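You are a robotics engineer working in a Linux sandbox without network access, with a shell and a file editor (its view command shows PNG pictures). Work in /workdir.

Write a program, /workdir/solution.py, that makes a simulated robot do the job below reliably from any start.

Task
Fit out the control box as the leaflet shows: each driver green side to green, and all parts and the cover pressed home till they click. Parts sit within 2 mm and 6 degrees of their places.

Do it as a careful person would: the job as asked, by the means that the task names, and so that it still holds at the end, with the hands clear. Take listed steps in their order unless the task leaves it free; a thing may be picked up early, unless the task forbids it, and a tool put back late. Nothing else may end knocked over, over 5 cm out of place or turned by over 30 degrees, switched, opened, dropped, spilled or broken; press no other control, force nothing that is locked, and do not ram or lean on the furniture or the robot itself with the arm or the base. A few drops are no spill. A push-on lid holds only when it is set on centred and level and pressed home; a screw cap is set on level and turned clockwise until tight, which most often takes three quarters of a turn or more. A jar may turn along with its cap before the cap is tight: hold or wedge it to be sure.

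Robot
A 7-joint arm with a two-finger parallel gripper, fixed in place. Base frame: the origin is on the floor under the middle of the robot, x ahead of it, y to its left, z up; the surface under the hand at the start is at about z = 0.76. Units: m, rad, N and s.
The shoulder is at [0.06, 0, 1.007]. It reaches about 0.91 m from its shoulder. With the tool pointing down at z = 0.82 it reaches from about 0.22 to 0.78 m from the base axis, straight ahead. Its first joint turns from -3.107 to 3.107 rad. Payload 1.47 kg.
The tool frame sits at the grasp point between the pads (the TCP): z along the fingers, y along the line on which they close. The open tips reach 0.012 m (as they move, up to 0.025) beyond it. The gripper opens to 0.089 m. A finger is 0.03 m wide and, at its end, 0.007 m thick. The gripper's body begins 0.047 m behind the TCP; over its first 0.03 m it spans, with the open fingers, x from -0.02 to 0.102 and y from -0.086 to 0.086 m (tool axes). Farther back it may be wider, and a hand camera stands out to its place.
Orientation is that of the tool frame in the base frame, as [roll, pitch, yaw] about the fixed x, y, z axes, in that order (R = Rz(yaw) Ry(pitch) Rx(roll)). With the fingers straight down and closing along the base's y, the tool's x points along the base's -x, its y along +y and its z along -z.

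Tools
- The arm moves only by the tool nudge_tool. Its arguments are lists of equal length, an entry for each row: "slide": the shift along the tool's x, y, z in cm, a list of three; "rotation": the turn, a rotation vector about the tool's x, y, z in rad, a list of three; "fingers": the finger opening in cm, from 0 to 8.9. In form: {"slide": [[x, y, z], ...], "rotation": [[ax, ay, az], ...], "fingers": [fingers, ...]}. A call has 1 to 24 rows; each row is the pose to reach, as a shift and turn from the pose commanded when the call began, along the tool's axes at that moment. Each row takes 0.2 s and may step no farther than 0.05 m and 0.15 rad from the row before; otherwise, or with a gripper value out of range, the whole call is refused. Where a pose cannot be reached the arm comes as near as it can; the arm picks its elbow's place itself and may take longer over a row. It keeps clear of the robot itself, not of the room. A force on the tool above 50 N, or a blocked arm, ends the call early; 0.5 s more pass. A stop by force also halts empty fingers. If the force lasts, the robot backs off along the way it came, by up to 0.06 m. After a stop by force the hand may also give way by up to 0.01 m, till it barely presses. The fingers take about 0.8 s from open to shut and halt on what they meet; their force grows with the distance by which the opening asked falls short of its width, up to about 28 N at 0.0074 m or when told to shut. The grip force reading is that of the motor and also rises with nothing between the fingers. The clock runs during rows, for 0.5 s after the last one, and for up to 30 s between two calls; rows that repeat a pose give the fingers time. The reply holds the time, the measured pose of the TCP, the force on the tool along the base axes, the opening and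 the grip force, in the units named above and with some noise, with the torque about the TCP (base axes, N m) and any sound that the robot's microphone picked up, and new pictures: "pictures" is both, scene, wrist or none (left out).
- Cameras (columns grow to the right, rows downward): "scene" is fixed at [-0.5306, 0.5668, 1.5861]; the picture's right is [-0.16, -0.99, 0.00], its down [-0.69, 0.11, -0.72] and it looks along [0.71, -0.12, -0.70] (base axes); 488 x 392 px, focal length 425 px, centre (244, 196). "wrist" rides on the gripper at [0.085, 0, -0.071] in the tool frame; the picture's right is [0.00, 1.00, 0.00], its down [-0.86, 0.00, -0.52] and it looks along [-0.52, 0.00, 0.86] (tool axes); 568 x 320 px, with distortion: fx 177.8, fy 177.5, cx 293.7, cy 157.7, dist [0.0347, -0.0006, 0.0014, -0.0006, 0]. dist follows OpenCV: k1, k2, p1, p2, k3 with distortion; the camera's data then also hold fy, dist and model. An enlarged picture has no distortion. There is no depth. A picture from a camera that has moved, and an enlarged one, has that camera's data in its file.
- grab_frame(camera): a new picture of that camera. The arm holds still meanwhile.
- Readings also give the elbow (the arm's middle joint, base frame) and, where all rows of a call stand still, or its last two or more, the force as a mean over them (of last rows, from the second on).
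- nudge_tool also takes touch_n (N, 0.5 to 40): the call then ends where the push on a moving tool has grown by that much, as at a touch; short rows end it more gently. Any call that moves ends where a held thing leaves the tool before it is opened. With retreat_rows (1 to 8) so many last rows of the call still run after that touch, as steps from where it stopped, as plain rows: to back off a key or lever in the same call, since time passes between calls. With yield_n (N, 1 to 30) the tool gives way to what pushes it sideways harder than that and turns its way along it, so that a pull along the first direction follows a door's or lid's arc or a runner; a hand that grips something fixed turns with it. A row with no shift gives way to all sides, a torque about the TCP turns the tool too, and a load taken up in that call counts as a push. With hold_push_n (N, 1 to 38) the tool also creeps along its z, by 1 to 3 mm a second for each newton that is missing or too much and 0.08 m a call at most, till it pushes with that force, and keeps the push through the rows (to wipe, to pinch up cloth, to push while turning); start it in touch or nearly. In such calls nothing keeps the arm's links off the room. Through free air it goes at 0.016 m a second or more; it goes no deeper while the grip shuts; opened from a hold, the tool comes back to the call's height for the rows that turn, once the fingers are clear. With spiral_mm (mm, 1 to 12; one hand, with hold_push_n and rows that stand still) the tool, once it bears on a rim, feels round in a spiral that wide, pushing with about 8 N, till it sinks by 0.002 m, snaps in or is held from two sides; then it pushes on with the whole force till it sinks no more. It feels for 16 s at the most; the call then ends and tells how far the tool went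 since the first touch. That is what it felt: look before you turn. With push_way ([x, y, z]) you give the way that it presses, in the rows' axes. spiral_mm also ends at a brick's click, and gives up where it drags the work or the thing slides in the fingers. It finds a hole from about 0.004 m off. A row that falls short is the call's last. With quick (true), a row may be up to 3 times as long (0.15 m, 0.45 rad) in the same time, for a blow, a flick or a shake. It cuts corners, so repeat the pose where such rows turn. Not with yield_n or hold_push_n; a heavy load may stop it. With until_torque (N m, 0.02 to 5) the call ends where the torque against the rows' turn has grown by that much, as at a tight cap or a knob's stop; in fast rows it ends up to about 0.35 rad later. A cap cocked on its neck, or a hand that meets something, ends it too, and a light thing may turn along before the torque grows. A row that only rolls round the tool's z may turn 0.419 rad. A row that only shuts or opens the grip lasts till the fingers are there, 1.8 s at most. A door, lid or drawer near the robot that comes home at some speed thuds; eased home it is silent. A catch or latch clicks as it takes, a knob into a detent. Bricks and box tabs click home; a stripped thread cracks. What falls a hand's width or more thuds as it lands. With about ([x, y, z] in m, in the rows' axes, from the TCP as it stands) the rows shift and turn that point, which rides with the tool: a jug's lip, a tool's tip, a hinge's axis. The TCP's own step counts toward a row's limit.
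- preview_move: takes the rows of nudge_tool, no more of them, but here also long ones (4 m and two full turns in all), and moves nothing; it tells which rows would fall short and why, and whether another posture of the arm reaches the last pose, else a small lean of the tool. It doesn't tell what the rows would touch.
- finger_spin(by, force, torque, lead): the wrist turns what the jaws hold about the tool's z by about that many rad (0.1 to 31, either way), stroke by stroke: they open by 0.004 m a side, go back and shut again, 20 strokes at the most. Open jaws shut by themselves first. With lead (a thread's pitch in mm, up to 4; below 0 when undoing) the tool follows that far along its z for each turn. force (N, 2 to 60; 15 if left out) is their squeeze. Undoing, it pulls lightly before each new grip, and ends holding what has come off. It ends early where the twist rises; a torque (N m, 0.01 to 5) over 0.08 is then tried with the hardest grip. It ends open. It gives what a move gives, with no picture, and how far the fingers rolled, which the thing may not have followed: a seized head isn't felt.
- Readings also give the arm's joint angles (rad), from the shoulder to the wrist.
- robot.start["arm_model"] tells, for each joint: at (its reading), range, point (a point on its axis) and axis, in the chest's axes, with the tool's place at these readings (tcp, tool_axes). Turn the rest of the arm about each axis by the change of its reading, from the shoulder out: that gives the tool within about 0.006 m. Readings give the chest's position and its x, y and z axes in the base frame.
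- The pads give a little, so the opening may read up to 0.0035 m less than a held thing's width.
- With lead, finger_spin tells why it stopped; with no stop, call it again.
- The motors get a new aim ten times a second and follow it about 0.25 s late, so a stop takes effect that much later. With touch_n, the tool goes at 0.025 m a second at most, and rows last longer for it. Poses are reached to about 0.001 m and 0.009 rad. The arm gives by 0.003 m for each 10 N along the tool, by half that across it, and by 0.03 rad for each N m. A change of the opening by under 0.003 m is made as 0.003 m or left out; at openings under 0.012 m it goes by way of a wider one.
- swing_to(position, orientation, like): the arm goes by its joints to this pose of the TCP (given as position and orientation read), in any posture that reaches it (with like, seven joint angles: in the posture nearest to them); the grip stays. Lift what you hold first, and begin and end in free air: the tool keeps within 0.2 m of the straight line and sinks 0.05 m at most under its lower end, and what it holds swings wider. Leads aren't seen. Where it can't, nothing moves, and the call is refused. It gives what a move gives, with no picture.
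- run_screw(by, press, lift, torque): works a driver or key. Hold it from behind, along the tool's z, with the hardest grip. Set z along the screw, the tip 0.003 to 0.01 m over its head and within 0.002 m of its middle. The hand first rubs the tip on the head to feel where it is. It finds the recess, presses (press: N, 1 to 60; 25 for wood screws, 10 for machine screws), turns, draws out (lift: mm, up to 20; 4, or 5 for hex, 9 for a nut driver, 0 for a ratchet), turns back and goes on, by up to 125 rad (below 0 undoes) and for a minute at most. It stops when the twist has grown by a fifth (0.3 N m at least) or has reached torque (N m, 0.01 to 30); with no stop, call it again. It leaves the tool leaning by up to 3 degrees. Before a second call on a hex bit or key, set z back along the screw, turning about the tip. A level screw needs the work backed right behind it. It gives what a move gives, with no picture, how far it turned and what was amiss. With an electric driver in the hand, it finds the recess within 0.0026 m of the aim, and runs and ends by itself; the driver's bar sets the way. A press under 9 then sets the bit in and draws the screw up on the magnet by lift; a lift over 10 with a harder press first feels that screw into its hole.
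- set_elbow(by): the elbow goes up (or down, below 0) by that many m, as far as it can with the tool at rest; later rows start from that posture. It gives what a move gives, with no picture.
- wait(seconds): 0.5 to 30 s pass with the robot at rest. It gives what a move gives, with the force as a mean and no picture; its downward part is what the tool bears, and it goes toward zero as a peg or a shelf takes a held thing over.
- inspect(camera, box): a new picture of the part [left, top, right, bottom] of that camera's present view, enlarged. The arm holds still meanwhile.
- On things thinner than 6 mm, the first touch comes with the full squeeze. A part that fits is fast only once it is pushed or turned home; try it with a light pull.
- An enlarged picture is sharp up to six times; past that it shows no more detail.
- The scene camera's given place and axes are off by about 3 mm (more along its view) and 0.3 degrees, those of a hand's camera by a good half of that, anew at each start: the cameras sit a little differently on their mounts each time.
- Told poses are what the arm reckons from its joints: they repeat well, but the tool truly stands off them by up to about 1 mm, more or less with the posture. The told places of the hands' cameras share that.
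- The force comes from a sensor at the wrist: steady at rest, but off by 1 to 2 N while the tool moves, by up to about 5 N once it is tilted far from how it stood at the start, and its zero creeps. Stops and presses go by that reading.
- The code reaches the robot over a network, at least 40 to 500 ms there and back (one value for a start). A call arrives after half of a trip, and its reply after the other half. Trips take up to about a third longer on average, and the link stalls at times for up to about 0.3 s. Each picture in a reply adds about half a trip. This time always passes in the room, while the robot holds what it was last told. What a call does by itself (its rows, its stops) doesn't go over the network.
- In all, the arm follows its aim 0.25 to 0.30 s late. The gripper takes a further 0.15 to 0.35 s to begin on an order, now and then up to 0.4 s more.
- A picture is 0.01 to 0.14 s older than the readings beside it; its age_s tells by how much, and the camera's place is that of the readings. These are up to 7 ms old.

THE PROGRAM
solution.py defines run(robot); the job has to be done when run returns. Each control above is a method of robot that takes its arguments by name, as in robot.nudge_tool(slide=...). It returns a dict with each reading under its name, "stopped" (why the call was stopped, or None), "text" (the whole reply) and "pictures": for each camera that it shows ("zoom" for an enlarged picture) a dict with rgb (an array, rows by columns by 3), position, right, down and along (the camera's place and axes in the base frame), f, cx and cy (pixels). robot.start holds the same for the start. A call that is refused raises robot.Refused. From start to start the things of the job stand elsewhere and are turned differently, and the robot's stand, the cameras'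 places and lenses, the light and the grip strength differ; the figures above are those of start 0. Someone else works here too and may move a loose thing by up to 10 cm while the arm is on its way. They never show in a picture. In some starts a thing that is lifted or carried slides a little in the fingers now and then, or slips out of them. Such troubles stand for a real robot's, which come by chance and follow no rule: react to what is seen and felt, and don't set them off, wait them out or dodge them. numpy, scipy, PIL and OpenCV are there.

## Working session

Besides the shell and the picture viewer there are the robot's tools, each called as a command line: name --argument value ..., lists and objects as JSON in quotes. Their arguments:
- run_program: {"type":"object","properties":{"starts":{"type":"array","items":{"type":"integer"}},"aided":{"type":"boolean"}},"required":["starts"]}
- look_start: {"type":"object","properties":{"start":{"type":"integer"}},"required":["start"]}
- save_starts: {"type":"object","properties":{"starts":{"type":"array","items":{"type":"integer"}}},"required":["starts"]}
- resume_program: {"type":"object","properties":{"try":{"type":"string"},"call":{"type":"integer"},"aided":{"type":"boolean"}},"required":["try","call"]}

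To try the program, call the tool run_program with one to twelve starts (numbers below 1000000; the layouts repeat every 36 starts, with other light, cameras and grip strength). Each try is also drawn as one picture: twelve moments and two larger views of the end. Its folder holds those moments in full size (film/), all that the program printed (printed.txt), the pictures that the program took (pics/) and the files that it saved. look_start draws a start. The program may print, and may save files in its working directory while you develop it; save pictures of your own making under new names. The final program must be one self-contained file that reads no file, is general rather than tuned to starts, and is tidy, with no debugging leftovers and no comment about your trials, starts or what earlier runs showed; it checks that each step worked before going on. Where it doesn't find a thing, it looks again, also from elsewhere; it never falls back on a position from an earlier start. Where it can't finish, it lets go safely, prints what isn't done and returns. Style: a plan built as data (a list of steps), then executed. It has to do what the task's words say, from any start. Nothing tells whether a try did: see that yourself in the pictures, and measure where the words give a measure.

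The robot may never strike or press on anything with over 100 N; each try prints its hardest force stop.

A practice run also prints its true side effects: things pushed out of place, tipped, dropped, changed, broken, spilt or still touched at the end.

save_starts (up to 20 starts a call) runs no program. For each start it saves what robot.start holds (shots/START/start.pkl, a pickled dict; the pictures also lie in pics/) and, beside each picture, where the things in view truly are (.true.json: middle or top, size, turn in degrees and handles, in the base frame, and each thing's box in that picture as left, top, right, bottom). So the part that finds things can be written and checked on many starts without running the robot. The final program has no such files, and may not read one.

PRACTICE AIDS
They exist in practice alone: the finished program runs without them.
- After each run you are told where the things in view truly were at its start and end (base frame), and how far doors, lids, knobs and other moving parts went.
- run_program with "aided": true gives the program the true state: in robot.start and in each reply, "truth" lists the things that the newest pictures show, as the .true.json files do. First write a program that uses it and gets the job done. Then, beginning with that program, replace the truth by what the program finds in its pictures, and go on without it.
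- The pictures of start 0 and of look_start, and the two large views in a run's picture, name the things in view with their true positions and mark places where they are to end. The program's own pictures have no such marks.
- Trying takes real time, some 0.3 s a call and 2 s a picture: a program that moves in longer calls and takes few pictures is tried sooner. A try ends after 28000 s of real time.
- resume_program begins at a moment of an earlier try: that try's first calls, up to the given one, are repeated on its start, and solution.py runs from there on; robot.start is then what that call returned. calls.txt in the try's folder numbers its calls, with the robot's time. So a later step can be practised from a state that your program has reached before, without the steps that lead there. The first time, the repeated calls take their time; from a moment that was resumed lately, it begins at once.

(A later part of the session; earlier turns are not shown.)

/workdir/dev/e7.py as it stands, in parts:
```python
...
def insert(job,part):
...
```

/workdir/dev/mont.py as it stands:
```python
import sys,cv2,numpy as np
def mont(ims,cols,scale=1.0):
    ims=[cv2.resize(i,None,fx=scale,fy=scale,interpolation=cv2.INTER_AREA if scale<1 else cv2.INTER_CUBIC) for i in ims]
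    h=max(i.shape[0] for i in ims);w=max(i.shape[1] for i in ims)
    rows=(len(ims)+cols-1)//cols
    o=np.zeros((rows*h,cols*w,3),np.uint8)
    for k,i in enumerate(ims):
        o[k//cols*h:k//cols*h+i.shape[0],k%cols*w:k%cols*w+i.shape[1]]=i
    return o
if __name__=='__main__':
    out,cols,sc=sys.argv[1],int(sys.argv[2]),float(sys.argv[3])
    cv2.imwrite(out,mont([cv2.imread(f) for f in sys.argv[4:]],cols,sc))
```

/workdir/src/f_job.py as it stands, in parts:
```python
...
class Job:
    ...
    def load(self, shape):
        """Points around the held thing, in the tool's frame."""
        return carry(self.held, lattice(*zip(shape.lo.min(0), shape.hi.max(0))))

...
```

```bash
cd /workdir; for d in runs/019_*; do echo $d; grep -v -e grasp -e gripped -e done -e '^stage' $d/log.txt | cut -c1-230; done
```

```text
runs/019_start1
mount [-1.41  1.26 -2.21] box [605.49 101.32 760.  ] t=38
examine X driver [508. 242. 768.] 0.51 [500.33 241.66 768.41] tilt 102 head 16 pic 0
examine X driver [ 496.58 -401.68  767.25] 0.34 [ 503.17 -399.75  768.27] tilt 102 head -163 pic 1
examine X driver [ 512.  -400.   771.3] 0.39 [ 512.14 -400.29  765.56] tilt 0 head 17 pic 2
== checkpoint 57478_73_Xdriver.pkl
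  held 0.45 d [ 0.6 -0.1 -0.5] [ 0.3 -3.7  0.4] rel [-30.1   0.4  41.6] [ 0.7 -3.6  0.5] pic 3
  box 0.47 d [ 0.3 -0.   0.2] [-0.   0.  -0.1] pic 4
  held 0.31 d [ 0.4 -0.   0.4] [ 0.  -0.2  0.3] rel [ 0.8  2.2 15.5] [-0.4 -0.3  0.3] pic 5
  box 0.41 d [-0.  -0.1 -0.5] [-0.   0.  -0.1] pic 6
  held 0.27 d [-0.3  0.  -0.2] [0.  0.1 0.1] rel [-0.7  3.1  5.8] [ 0.1 -0.  -0. ] pic 7
  rim 0.2647561442734814
touch [0.39 0.36 5.83] [ 0.1 -0.3  1. ]
   push 5.3@4(1) 5.0@7(1) 4.6@9(1) 4.5@12(1) 4.2@14(1) 4.0@18(1) 3.6@20(1) 2.7@23(1) 2.0@25(2) 1.9@27(1) 1.9@31(2) 1.9@34(2) xy [ 0.4 -0.1]
  held 0.27 d [-0.3 -0.3  0.2] [0.5 1.  0.1] rel [ 0.2 -0.4  2.2] [0.9 1.5 0.2] pic 8
top touch [0.05 3.48 3.21] [0.3 0.  0.6]
     stop: None ['heard: snap'] tip [636.39 144.67 802.8 ] F [ 0.5  0.  22.7]
   push 3.2@3(1) 3.1@7(2) 3.1@9(1) 3.1@13(1) 3.0@15(1) 3.0@19(1) 2.9@22(2) 1.7@23(2) -1.1@23(0) -1.1@26(0) -1.1@28(0) -1.2@33(1) -1.2@36(3) -1.2@37(1) xy [-0.2  3.6]
examine 10 A fuse [478.   2. 768.] 0.47 [470.55   2.18 761.83] tilt 86 head -6 pic 10
examine 10 A fuse [ 498.76 -401.    762.02] 0.53 [ 502.07 -400.62  762.02] tilt 86 head -163 pic 11
== checkpoint 57478_158_10Afuse.pkl
  held 0.48 d [-1.2  0.1 -1.2] [0.3 0.2 0.2] rel [-30.9  -1.   43.6] [0.1 0.3 0.3] pic 12
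  box 0.42 d [0.2 0.  0.1] [0.  0.  0.1] pic 13
  held 0.44 d [0.7 0.  0.3] [ 0.2 -1.3  0.2] rel [ 0.4  2.5 14.8] [ 0.2 -1.6  0.4] pic 14
  box 0.36 d [-0.   0.   0.1] [-0.  0.  0.] pic 15
  held 0.41 d [-1.4 -0.  -0.9] [0.1 0.1 0.1] rel [-1.1  3.3  4. ] [-0.1  0.2 -0.3] pic 16
  rim -1.5469083031752184
touch [-0.01  0.35  5.19] [0.5 0.3 0.7]
     stop: None ['heard: snap'] tip [585.85 133.72 790.85] F [-0.9  0.5 13.9]
   push 4.8@4(1) 4.4@7(1) 4.4@10(1) 4.2@13(1) 3.0@15(1) -0.2@14(1) -0.3@16(1) -0.3@20(0) -0.5@23(0) -1.8@25(1) -1.9@28(1) -2.1@32(1) -2.1@36(1) xy [ 0. -0.]
  held 0.17 d [0.  0.1 1.7] [-0.1 -0.7 -0. ] rel [ 0.1  0.  -0.4] [ 0.4 -1.1  0.5] pic 17
top touch [ 0.38  0.12 -0.5 ] [0.6 0.2 0.2]
   push -0.6@3(1) -0.7@7(2) -0.7@10(1) -0.8@14(2) -0.9@17(2) -0.9@21(2) -1.0@23(2) -1.0@26(2) -1.0@29(0) -1.2@33(2) -1.2@36(1) -1.2@39(0) -1.2@44(3) xy [ 0.3 -0. ]
examine bed relay [714. 264. 768.] 0.66 [725.24 268.7  767.45] tilt 90 head -166 pic 19
examine bed relay [ 492.73 -402.87  767.6 ] 0.44 [ 502.86 -400.01  767.27] tilt 90 head -163 pic 20
== checkpoint 57478_247_bedrelay.pkl
  held 0.53 d [ 2.2  0.2 -2.1] [ 0.1  0.3 -0. ] rel [32.1 -0.1 45. ] [-0.   0.4 -0.2] pic 21
  box 0.51 d [-0.3 -0.   0.1] [ 0.  -0.   0.1] pic 22
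  held 0.46 d [-0.4 -0.   0.2] [ 0.1  0.1 -0. ] rel [ 0.2  2.6 14.1] [0.3 0.1 0.2] pic 23
  box 0.52 d [ 0.1  0.  -0.2] [ 0.  -0.1  0. ] pic 24
  held 0.48 d [-0.  -0.1  0.1] [-0.1 -0.   0. ] rel [-0.7  3.   4. ] [-0.2 -0.3  0.1] pic 25
  rim -1.593826991935079
touch [-0.37  0.59  5.88] [0.4 0.3 0.6]
     stop: None ['heard: snap'] tip [583.65  94.33 794.25] F [ 1.8  0.  20.1]
   push 5.4@4(0) 4.9@6(1) 4.6@9(1) 4.3@13(1) 4.4@16(0) 4.2@19(1) 3.2@23(1) -0.4@20(2) -0.4@23(3) -0.5@29(1) -0.5@31(1) -0.6@34(0) xy [-0.1 -0.2]
  held 0.33 d [ 2.6 -0.  -1.4] [-0.2  0.1  0.1] rel [ 2.5 -0.2 -2. ] [0.3 0.2 0.5] pic 26
top touch [ 0.48  0.41 -0.28] [ 0.3 -0.2 -0.3]
   push -0.3@3(1) -0.3@8(2) -0.4@11(2) -0.4@15(2) -0.4@18(2) -0.4@24(3) -0.4@26(2) -0.5@31(2) -0.5@33(1) -0.5@37(1) -0.5@41(3) xy [0.4 0.7]
== checkpoint 57478_294_end.pkl
runs/019_start2
mount [ 0.46  1.91 -1.03] box [610.35  24.38 760.  ] t=30
examine X driver [478. 242. 768.] 0.51 [471.93 247.92 768.32] tilt 102 head -28 pic 0
examine X driver [ 500.58 -401.68  767.25] 0.34 [ 505.79 -400.5   768.23] tilt 102 head -163 pic 1
     stop: stopped in row 7: the held thing left the tool; the commanded pose is  [] tip [ 525.69 -397.11  785.62] F [0.2 0.4 0.4]
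   ! set_down the arm was stopped on its way (stopped in row 7: the held thing left the tool; the commanded pose is now the measured one)
examine X driver [658. 264. 768.] 0.41 [659.3  271.98 768.33] tilt 102 head -96 pic 2
examine X driver [ 500.58 -401.68  767.25] 0.36 [ 505.94 -400.42  768.37] tilt 102 head -163 pic 3
examine X driver [ 516.  -400.   771.3] 0.54 [ 516.4  -400.73  777.01] tilt 180 head 17 pic 4
examine X driver [ 517.83 -405.37  767.25] 0.53 [ 516.98 -404.7   768.26] tilt 102 head 105 pic 5
examine X driver [ 500.58 -401.68  767.25] 0.55 [ 505.2  -400.33  768.35] tilt 102 head -164 pic 6
examine X driver [ 516.  -400.   771.3] 0.40 [ 514.83 -397.29  765.28] tilt 0 head -103 pic 7
   ! close_on the fingers don't hold the part (12.1 mm)
examine 10 A fuse [528. 136. 768.] 0.60 [531.45 133.64 761.74] tilt 86 head 158 pic 8
examine 10 A fuse [ 502.76 -401.    762.02] 0.56 [ 497.82 -417.37  761.77] tilt 86 head 132 pic 9
   ! close_on the fingers came down on something
examine 10 A fuse [736. 260. 768.] 0.12 [745.21 251.88 761.8 ] tilt 86 head 104 pic 10
examine 10 A fuse [748. 212. 768.] 0.11 [759.1  224.86 761.78] tilt 86 head -69 pic 11
examine 10 A fuse [762. 264. 768.] 0.09 [761.86 254.46 761.82] tilt 86 head -15 pic 12
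examine 10 A fuse [736. 260. 768.] 0.12 [745.24 252.03 761.82] tilt 86 head 104 pic 13
examine 10 A fuse [762. 264. 768.] 0.08 [762.69 250.41 761.82] tilt 86 head 45 pic 14
examine 10 A fuse [746. 212. 768.] 0.10 [755.62 224.56 765.85] tilt 86 head -84 pic 15
examine 10 A fuse [ 494. -414.  768.] 0.57 [ 498.22 -417.3   761.65] tilt 86 head 132 pic 16
   ! close_on the fingers came down on something
examine bed relay [478.  70. 768.] 0.49 [468.31  63.16 768.25] tilt 93 head 27 pic 17
     stop: stopped in row 13: the held thing left the tool; the commanded pose is [] tip [ 491.19 -317.68  835.02] F [0.6 1.2 0.3]
   ! set_down the arm was stopped on its way (stopped in row 13: the held thing left the tool; the commanded pose is now the measured one)
examine bed relay [ 734. -194.  768.] 0.23 [ 734.73 -204.81  769.41] tilt 31 head 88 pic 18
examine bed relay [ 714. -190.  768.] 0.25 [ 731.37 -193.45  764.16] tilt 2 head -85 pic 19
examine bed relay [ 754. -194.  768.] 0.21 [ 731.06 -193.34  766.72] tilt 8 head -85 pic 20
examine bed relay [ 734. -194.  768.] 0.22 [ 736.84 -208.67  767.59] tilt 37 head 98 pic 21
examine bed relay [ 714. -192.  768.] 0.19 [ 734.15 -195.36  765.46] tilt 0 head -85 pic 22
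examine bed relay [ 738. -214.  768.] 0.23 [ 736.72 -209.62  768.92] tilt 80 head -85 pic 23
examine bed relay [ 502. -322.  768.] 0.40 [ 491.27 -322.79  766.75] tilt 91 head 11 pic 24
examine bed relay [ 496.73 -402.87  767.6 ] 0.35 [ 488.96 -394.35  765.28] tilt 23 head -72 pic 25
== checkpoint 43899_445_end.pkl
runs/019_start3
mount [ 0.47 -0.74  2.18] box [671.5   50.14 760.  ] t=33
examine X driver [734. 244. 768.] 0.39 [738.98 251.2  768.25] tilt 102 head -121 pic 0
examine X driver [ 548.58 -421.68  767.25] 0.34 [ 553.69 -419.68  768.4 ] tilt 102 head -164 pic 1
examine X driver [ 564.  -420.   771.3] 0.30 [ 565.28 -419.95  765.36] tilt 4 head 40 pic 2
== checkpoint 87750_74_Xdriver.pkl
  held 0.43 d [ 0.2  0.  -0.3] [-1.  -4.8 -0.3] rel [-29.5  -0.4  41.1] [-1.1 -4.9 -0.4] pic 3
  box 0.48 d [-0.3 -0.4  0. ] [-0.   0.  -0.1] pic 4
  held 0.34 d [0.4 0.  0.3] [-0.  -0.7  0. ] rel [-0.3  3.  15.1] [-0.1 -0.6  0.2] pic 5
  box 0.44 d [ 0.  -0.  -0.1] [-0.   0.  -0.1] pic 6
  held 0.31 d [-0.3  0.  -0.3] [-0.  -0.1  0.1] rel [-0.6  3.   5.4] [-0.   0.1 -0.2] pic 7
  rim -0.1123151552775905
touch [-0.09 -0.21  5.52] [0.2 0.1 1.5]
   push 5.2@5(2) 4.7@6(0) 4.4@10(2) 3.8@11(1) 3.6@13(0) 3.6@16(1) 3.4@19(1) 3.4@22(2) 3.3@23(1) 3.3@26(1) 3.0@29(2) 2.9@32(2) 2.9@34(1) xy [-0.1  0.1]
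  held 0.30 d [ 0.1 -0.  -0. ] [-0.2 -0.9 -0. ] rel [-0.   0.1  3.1] [-0.3 -0.5  0. ] pic 8
top touch [-0.14  3.14  3.53] [-0.4  0.4  1. ]
     stop: None ['heard: snap'] tip [715.85  20.58 802.9 ] F [ 0.8  0.6 17.2]
   push 3.4@5(2) 3.4@6(1) 3.3@9(1) 3.0@12(1) 2.6@14(0) 2.3@16(1) 1.6@18(2) -1.1@17(1) -1.1@21(1) -1.1@23(0) -1.2@26(0) -1.2@29(2) -1.2@32(1) -1.2@35(1) xy [-0.3  3.2]
examine 10 A fuse [686. 276. 768.] 0.44 [690.05 282.67 766.9 ] tilt 86 head -131 pic 10
examine 10 A fuse [ 550.76 -421.    762.02] 0.45 [ 555.72 -420.24  761.67] tilt 86 head -165 pic 11
== checkpoint 87750_161_10Afuse.pkl
  held 0.33 d [ 0.5 -0.  -0.9] [-0.1 -0.3  0. ] rel [-30.    0.1  45.3] [  0.5  -0.1 180. ] pic 12
  box 0.48 d [-0.1  0.4  0.4] [0.  0.  0.1] pic 13
  held 0.39 d [ 0.3  0.  -0.4] [ 0.1  2.4 -0.1] rel [-0.5 -3.3 13.7] [ -3.4   0.1 179.7] pic 14
  box 0.45 d [-0.  -0.1 -0.3] [ 0.   0.  -0.1] pic 15
  held 0.34 d [ 0.1  0.1 -0.1] [-0.1  0.1  0. ] rel [-0.1 -2.1  4.1] [   0.6    0.2 -179.6] pic 16
  rim -1.4148003334277686
touch [0.01 0.06 6.93] [-1.1  0.1  0.6]
     stop: None ['heard: snap'] tip [705.25  70.15 789.77] F [ 1.9 -0.4 16.7]
   push 5.8@3(2) 5.0@5(1) 4.6@8(2) 4.5@10(1) 4.1@12(1) 3.3@12(1) 2.2@15(1) 1.9@17(1) -0.4@17(2) -0.5@20(1) -0.5@22(1) -0.5@26(1) -0.6@29(1) -2.3@29(2) -2.2@32(2) -2.2@36(1) xy [-0.3 -0.3]
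  held 0.17 d [ 1.2 -0.   1.4] [-0.1  3.6  0. ] rel [-0.9  0.3 -0.9] [ -5.9  -0.  179.8] pic 17
top touch [ 0.18  0.07 -0.54] [0.2 0.5 1.1]
   push -0.5@4(1) -0.6@7(0) -0.6@9(2) -0.7@12(1) -0.8@15(3) -0.8@18(2) -0.9@20(1) -0.9@23(1) -0.9@26(2) -1.0@28(1) -1.0@31(1) -1.0@33(1) -1.0@37(2) xy [ 0.3 -0. ]
examine bed relay [556. 100. 768.] 0.38 [566.22  93.61 767.44] tilt 90 head 143 pic 19
examine bed relay [ 544.73 -422.87  767.6 ] 0.31 [ 554.61 -420.69  767.57] tilt 90 head -163 pic 20
== checkpoint 87750_248_bedrelay.pkl
  held 0.30 d [ 1.4 -0.  -1.3] [-0.   3.4  0. ] rel [30.7 -0.3 45.4] [-0.1  3.4  0. ] pic 21
  box 0.42 d [ 0.  -0.1  0.3] [ 0.  -0.   0.2] pic 22
  held 0.25 d [ 0.6 -0.1 -0.2] [ 0.  -1.2 -0. ] rel [ 0.5  3.3 13.8] [ 0.2 -1.4 -0.1] pic 23
  box 0.37 d [ 0.1  0.1 -0.3] [ 0. -0.  0.] pic 24
  held 0.12 d [-0.1 -0.   0.1] [-0.  -0.2  0. ] rel [-1.5  2.6  4.3] [-0.3  0.1 -0.1] pic 25
  rim -1.2904671378763375
touch [ 0.22 -0.87  6.35] [-0.5 -0.4  1.4]
     stop: None ['heard: snap'] tip [664.41  71.53 792.5 ] F [ 1.3 -0.4 26. ]
   push 6.1@4(3) 5.3@7(1) 5.2@8(0) 4.8@12(1) 4.5@14(0) 4.3@16(1) 3.3@20(0) 3.3@22(1) 3.2@26(1) 2.1@27(2) -1.1@26(1) -1.3@30(0) -1.3@33(0) -1.4@36(0) xy [ 0.7 -0.1]
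  held 0.08 d [ 2.2 -0.  -0.4] [-0.   0.6  0. ] rel [ 3.  -0.1 -1.8] [ 0.   0.8 -0. ] pic 26
top touch [-0.29  0.07 -0.24] [ 0.  -0.3  0.6]
   push -0.2@4(1) -0.2@7(1) -0.2@10(1) -0.3@13(2) -0.3@16(1) -0.3@19(2) -0.3@21(0) -0.3@26(3) -0.3@28(2) -0.4@31(1) -0.4@34(1) -0.4@37(1) -0.4@40(3) xy [-0.6  0. ]
== checkpoint 87750_299_end.pkl
```

View /workdir/runs/019_start2/ov0.png

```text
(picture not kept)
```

```bash
cd /workdir; grep -v -e '^examine.* 0\.[012][0-9] ' runs/019_start2/log.txt | cut -c1-200
```

```text
survey done t=18
mount [ 0.46  1.91 -1.03] box [610.35  24.38 760.  ] t=30
stage [ 506. -400.  760.] head 0.30 edge [444.   0. 760.] cover [ 568.89 -179.14  760.  ]
examine X driver [478. 242. 768.] 0.51 [471.93 247.92 768.32] tilt 102 head -28 pic 0
  grasp tip [474.06 246.82 761.19] z [ 0.  0. -1.] open 30.3 cov 0.90 strain 0.1 risk 0.0 0.0
  gripped w 20.3 held [-2.23 -0.01 17.59] q [ 0.18  0.32  0.36  2.19 -0.18  0.65  1.14]
set_down done t=69
examine X driver [ 500.58 -401.68  767.25] 0.34 [ 505.79 -400.5   768.23] tilt 102 head -163 pic 1
  gripped w 20.3 held [-6.86  0.   26.84] q [-2.04  1.31  1.07  1.91  0.63  0.6  -2.29]
side done q [-0.98  0.58  0.3   1.64 -0.2   0.95 -0.91] w 20.3
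     stop: stopped in row 7: the held thing left the tool; the commanded pose is  [] tip [ 525.69 -397.11  785.62] F [0.2 0.4 0.4]
   ! set_down the arm was stopped on its way (stopped in row 7: the held thing left the tool; the commanded pose is now the measured one)
survey done t=116
examine X driver [658. 264. 768.] 0.41 [659.3  271.98 768.33] tilt 102 head -96 pic 2
  grasp tip [659.46 273.58 768.58] z [ 0.01  0.15 -0.99] open 30.3 cov 0.50 strain 0.3 risk 0.6 0.0
  gripped w 20.3 held [ 1.8  -0.   24.78] q [ 0.14  0.8   0.34  1.43 -0.13  0.88  2.12]
set_down done t=157
examine X driver [ 500.58 -401.68  767.25] 0.36 [ 505.94 -400.42  768.37] tilt 102 head -163 pic 3
  gripped w 20.3 held [-6.67  0.   26.4 ] q [-2.08  1.38  1.12  1.92  0.49  0.56 -2.19]
side done q [-1.03  0.59  0.36  1.64 -0.24  0.96 -0.88] w 20.3
set_down done t=200
examine X driver [ 516.  -400.   771.3] 0.54 [ 516.4  -400.73  777.01] tilt 180 head 17 pic 4
  gripped w 20.3 held [-1.03 -0.01 11.7 ] q [-2.03  1.43  1.14  1.89  0.45  0.52 -2.16]
side done q [-0.98  0.64  0.34  1.56 -0.24  0.99 -0.86] w 20.3
set_down done t=243
examine X driver [ 517.83 -405.37  767.25] 0.53 [ 516.98 -404.7   768.26] tilt 102 head 105 pic 5
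  grasp tip [ 516.35 -402.39  761.19] z [ 0.  0. -1.] open 25.3 cov 0.90 strain 0.5 risk 1.7 2.0
  gripped w 20.3 held [-1.64  0.01 24.54] q [-1.1   0.7   0.47  1.61 -0.38  0.92 -2.33]
set_down done t=302
examine X driver [ 500.58 -401.68  767.25] 0.55 [ 505.2  -400.33  768.35] tilt 102 head -164 pic 6
  gripped w 20.3 held [-6.01 -0.01 26.12] q [-1.96  1.18  0.97  1.9   0.88  0.68 -2.44]
side done q [-0.91  0.57  0.2   1.65 -0.13  0.94 -0.93] w 20.3
set_down done t=348
examine X driver [ 516.  -400.   771.3] 0.40 [ 514.83 -397.29  765.28] tilt 0 head -103 pic 7
  grasp tip [ 514.83 -397.29  766.48] z [ 0. -0. -1.] open 30.3 cov 0.64 strain 0.1 risk 2.4 7.0
   ! close_on the fingers don't hold the part (12.1 mm)
survey done t=388
examine 10 A fuse [528. 136. 768.] 0.60 [531.45 133.64 761.74] tilt 86 head 158 pic 8
  grasp tip [518.33 138.89 760.6 ] z [ 0.  0. -1.] open 29.1 cov 0.71 strain 0.0 risk 0.0 0.0
  gripped w 19.1 held [13.7   0.03 24.06] q [ 0.09  0.3   0.2   2.2  -0.1   0.65  0.74]
set_down done t=422
examine 10 A fuse [ 502.76 -401.    762.02] 0.56 [ 497.82 -417.37  761.77] tilt 86 head 132 pic 9
  grasp tip [ 493.72 -412.81  760.6 ] z [ 0.  0. -1.] open 24.1 cov 0.72 strain 0.0 risk 6.0 0.0
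   ! close_on the fingers came down on something
survey done t=450
survey done t=481
survey done t=520
examine 10 A fuse [ 494. -414.  768.] 0.57 [ 498.22 -417.3   761.65] tilt 86 head 132 pic 16
  grasp tip [ 488.75 -406.81  760.6 ] z [ 0.  0. -1.] open 24.1 cov 0.69 strain 0.0 risk 1.9 0.0
   ! close_on the fingers came down on something
survey done t=553
examine bed relay [478.  70. 768.] 0.49 [468.31  63.16 768.25] tilt 93 head 27 pic 17
  grasp tip [479.34  68.9  761.25] z [ 0.  0. -1.] open 32.4 cov 0.86 strain 0.0 risk 0.0 0.0
  gripped w 22.2 held [-12.53  -0.    17.79] q [-1.08  0.47  1.23  2.37 -0.71  0.73  0.2 ]
     stop: stopped in row 13: the held thing left the tool; the commanded pose is [] tip [ 491.19 -317.68  835.02] F [0.6 1.2 0.3]
   ! set_down the arm was stopped on its way (stopped in row 13: the held thing left the tool; the commanded pose is now the measured one)
survey done t=592
survey done t=624
survey done t=665
examine bed relay [ 502. -322.  768.] 0.40 [ 491.27 -322.79  766.75] tilt 91 head 11 pic 24
  grasp tip [ 503.5  -320.5   761.22] z [ 0.  0. -1.] open 32.4 cov 0.83 strain 0.1 risk 0.0 0.0
  gripped w 22.2 held [-12.82   0.03  20.19] q [-2.79 -0.98  1.93  1.84  1.03  1.13 -1.43]
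set_down done t=703
examine bed relay [ 496.73 -402.87  767.6 ] 0.35 [ 488.96 -394.35  765.28] tilt 23 head -72 pic 25
  grasp tip [ 485.53 -383.68  768.96] z [-0.14  0.41 -0.9 ] open 32.4 cov 0.70 strain 0.0 risk 5.3 0.0
survey done t=726
== checkpoint 43899_445_end.pkl
```

```bash
cd /workdir
ls shots | tr '\n' ' '; ls shots/0 shots/0/pics; cat dev/t1.py; cat dev/lib.py; cat dev/e5.py; nproc; python3 - <<'EOF'
import json,glob,numpy as np
for s in range(20):
    T={}
    for f in glob.glob(f'/workdir/shots/{s}/pics/*.true.json'):
        d=json.load(open(f)); d=d if isinstance(d,list) else d.get('things',d)
        for t in d: T[(t['name'],tuple(t.get('centre',t.get('top',[]))))]=t
    out=[]
    for (n,c),t in T.items():
        r=np.hypot(c[0]-.06,c[1]) if c else 0
        if n=='control box':
            y=np.radians(t['yaw']); R=np.array([[np.cos(y),-np.sin(y)],[np.sin(y),np.cos(y)]])
            rs=[np.hypot(*(np.array(c[:2])+R@np.array(p)/1000-[.06,0])) for p in((-45,25),(45,25),(-45,-21),(16,-21))]
            out.insert(0,'box %.3f max %.3f'%(r,max(rs)))
        elif any(k in n for k in('r driver','fuse','relay','fan cover')) and r>.70: out.append('%s %.3f (%d)'%(n[:7],r,(t['yaw']-np.degrees(np.arctan2(c[1],c[0]-.06))+90)%180-90))
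    print(s,*out,sep=' | ')
EOF
```

```text
0 1 10 11 12 13 14 15 16 17 18 19 2 3 4 5 6 7 8 9 shots/0:
pics
start.pkl

shots/0/pics:
000_scene.json
000_scene.png
000_scene.true.json
000_wrist.json
000_wrist.png
000_wrist.true.json
from lib import *
SH={'purple':driver_shape('purple'),'orange':driver_shape('orange'),'red':fuse_shape('red'),'yellow':fuse_shape('yellow'),'blue':relay_shape()}
NM={'purple':'motor driver','orange':'extruder driver','red':'ten-amp fuse','yellow':'twenty-amp fuse','blue':'bed relay'}
ims=[];R=[];false=[];t0=time.time();cnt=0
for f in sorted(glob.glob('/workdir/runs/009*/data.pkl')+glob.glob('/workdir/runs/010*/data.pkl')):
    D,T,m,E,PS,_,_=pickle.load(open(f,'rb')); s=f.split('start')[1].split('/')[0]; n=0; done=[]
    for col,near,pics in D:
        if len(sys.argv)>1 and col not in sys.argv[1:]: continue
        V=[View(p,m) for p in pics]; sh=SH[col]
        sc,p=find_pose(sh,V,near,[(TRAY,PS[2])]); sc*=0.4+0.6*max(share_of_colour(sh,p,v,col) for v in V); mid=carry(p,sh.middle); tilt=np.degrees(np.arccos(p[2,2])); cnt+=1
        C=[t for t in T if t['name']==NM[col] and gap(np.array(t['centre'])*1000,near)<16]
        if not C: false.append('%s %s %.2f'%(s,col,sc)); continue
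        th=C[0]; err=mid-np.array(th['centre'])*1000; n+=1
        bad=np.abs(err).max()>3.3 or abs(tilt-th['tilt'])>4
        if bad or sc<0.3: print(s,col,'%.2f'%sc,err,'tilt %.0f/%d'%(tilt,th['tilt']),'low %.1f'%carry(p,sh.corners)[:,2].min(),[round(colour_score(sh,p,v)) for v in V],'BAD' if bad else '')
        R.append((s,col,sc,bad,carry(p,sh.corners)[:,2].min()))
        if bad or sc<0.3: ims+=[text(overlay(v,[(sh,p)],around=mid,size=46,out=200),'%s %.2f'%(s,sc)) for v in V]
    print(s,'found',n,end='; ')
print('\nfalse',false,'t/each %.1f'%((time.time()-t0)/cnt))
for c in SH: print(c,np.sort([r[2] for r in R if r[1]==c and not r[3]]))
print(np.sort([r[4] for r in R if not r[3]]).round(1))
if ims: cv2.imwrite('/workdir/dev/m1.png',mont(ims,8))
import glob,sys,pickle,time
sys.path.insert(0,'/workdir/dev')
from mont import mont
for _f in sorted(glob.glob('/workdir/src/[a-y]_*.py')): exec(compile(open(_f).read(),_f,'exec'))
np.set_printoptions(precision=2,suppress=True,linewidth=170)
def overlay(v,things,sc=1.0,around=None,size=50,out=220,others=()):
    im=(v.rgb[...,::-1]*255).clip(0,255).astype(np.uint8)
    if around is not None:
        c=v.project(around); h=size/2*v.focal/np.linalg.norm(around-v.eye); sc=out/2/h
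        M=np.array([[sc,0,out/2-sc*c[0]],[0,sc,out/2-sc*c[1]]]); im=cv2.warpAffine(im,M,(out,out),flags=cv2.INTER_CUBIC)
    else:
        M=np.array([[sc,0,(sc-1)/2],[0,sc,(sc-1)/2]]); im=cv2.resize(im,None,fx=sc,fy=sc,interpolation=cv2.INTER_CUBIC)
    for sh,p in things:
        P=visible_edges(v,sh,p,others)[0]
        for q in v.project(P): cv2.circle(im,tuple(np.round((M@[*q,1])*4).astype(int)),3,(255,255,0),-1,cv2.LINE_AA,2)
    return im
def text(im,s,y=14): cv2.putText(im,s,(3,y),0,0.45,(0,0,0),3); cv2.putText(im,s,(3,y),0,0.45,(255,255,255),1); return im
import pickle,time
np.set_printoptions(precision=2,suppress=True,linewidth=160)
def run(robot):
    a=Arm(robot); room=Room(a); truth={}; D=[]
    _read=a.read
    def read(r):
        for t in r.get('truth',[]): truth[(t['name'],tuple(t['centre']))]=t
        return _read(r)
    a.read=read
    _ins=robot.inspect
    def ins(**k):
        r=_ins(**k)
        for t in r.get('truth',[]): truth[(t['name'],tuple(t['centre']))]=t
        return r
    robot.inspect=ins
    a.grip(34)
    t0=time.time()
    room.overview(); room.survey(); room.measure_box()
    m=a.mount; log=open('log.txt','w')
    print('mount',m[:3,3],turn_vector(m)*1000,'box',room.poses[BOX][:3,3],np.degrees(heading(room.poses[BOX][:3,0])),'t %.1f'%(time.time()-t0))
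    def pic(v): return dict(told=v.told,pose=v.pose,focal=v.focal,centre=v.centre,rgb=v.raw)
    for col,sh,n in (('purple',driver_shape('purple'),3),('orange',driver_shape('orange'),1),('red',fuse_shape('red'),1),('yellow',fuse_shape('yellow'),1),('blue',relay_shape(),1)):
        for near in room.sightings(col)[:n+1]:
            try:
                V,near=room.close_look(sh,col,near)
                print(col,near,a.joints,file=log)
                if V: D.append((col,near,[v.pic for v in V]))
            except Trouble as e: print(col,near,e)
    pickle.dump((D,list(truth.values()),m,room.edge,[room.poses[k] for k in (BOX,COVER,TRAY)],[v.pic for v in room.views],[v.pic for v in room.details]),open('data.pkl','wb'))
    print('t %.1f'%(time.time()-t0))
_vi=View.__init__
def _init(self,picture,*k): _vi(self,picture,*k); self.pic=picture
View.__init__=_init
2
0 | box 0.511 max 0.547
1 | box 0.554 max 0.590 | motor d 0.704 (75) | bed rel 0.708 (-8)
2 | box 0.552 max 0.576
3 | box 0.614 max 0.661 | motor d 0.706 (8) | motor d 0.719 (38) | extrude 0.715 (-67)
4 | box 0.654 max 0.696 | motor d 0.737 (54) | fan cov 0.716 (-56)
5 | box 0.566 max 0.616 | extrude 0.756 (-31) | ten-amp 0.707 (-62)
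6 | box 0.466 max 0.518
7 | box 0.480 max 0.528
8 | box 0.592 max 0.641 | motor d 0.701 (44) | motor d 0.709 (80) | extrude 0.705 (-25)
9 | box 0.606 max 0.638 | motor d 0.715 (-44) | twenty- 0.702 (16)
10 | box 0.690 max 0.723 | bed rel 0.790 (23)
11 | box 0.529 max 0.578 | motor d 0.712 (48)
12 | box 0.551 max 0.577
13 | box 0.550 max 0.582 | motor d 0.708 (66)
14 | box 0.610 max 0.637
15 | box 0.547 max 0.591
16 | box 0.502 max 0.533
17 | box 0.538 max 0.571
18 | box 0.522 max 0.550
19 | box 0.674 max 0.707 | motor d 0.718 (84) | motor d 0.753 (58) | twenty- 0.717 (-67) | fan cov 0.708 (-80)
```

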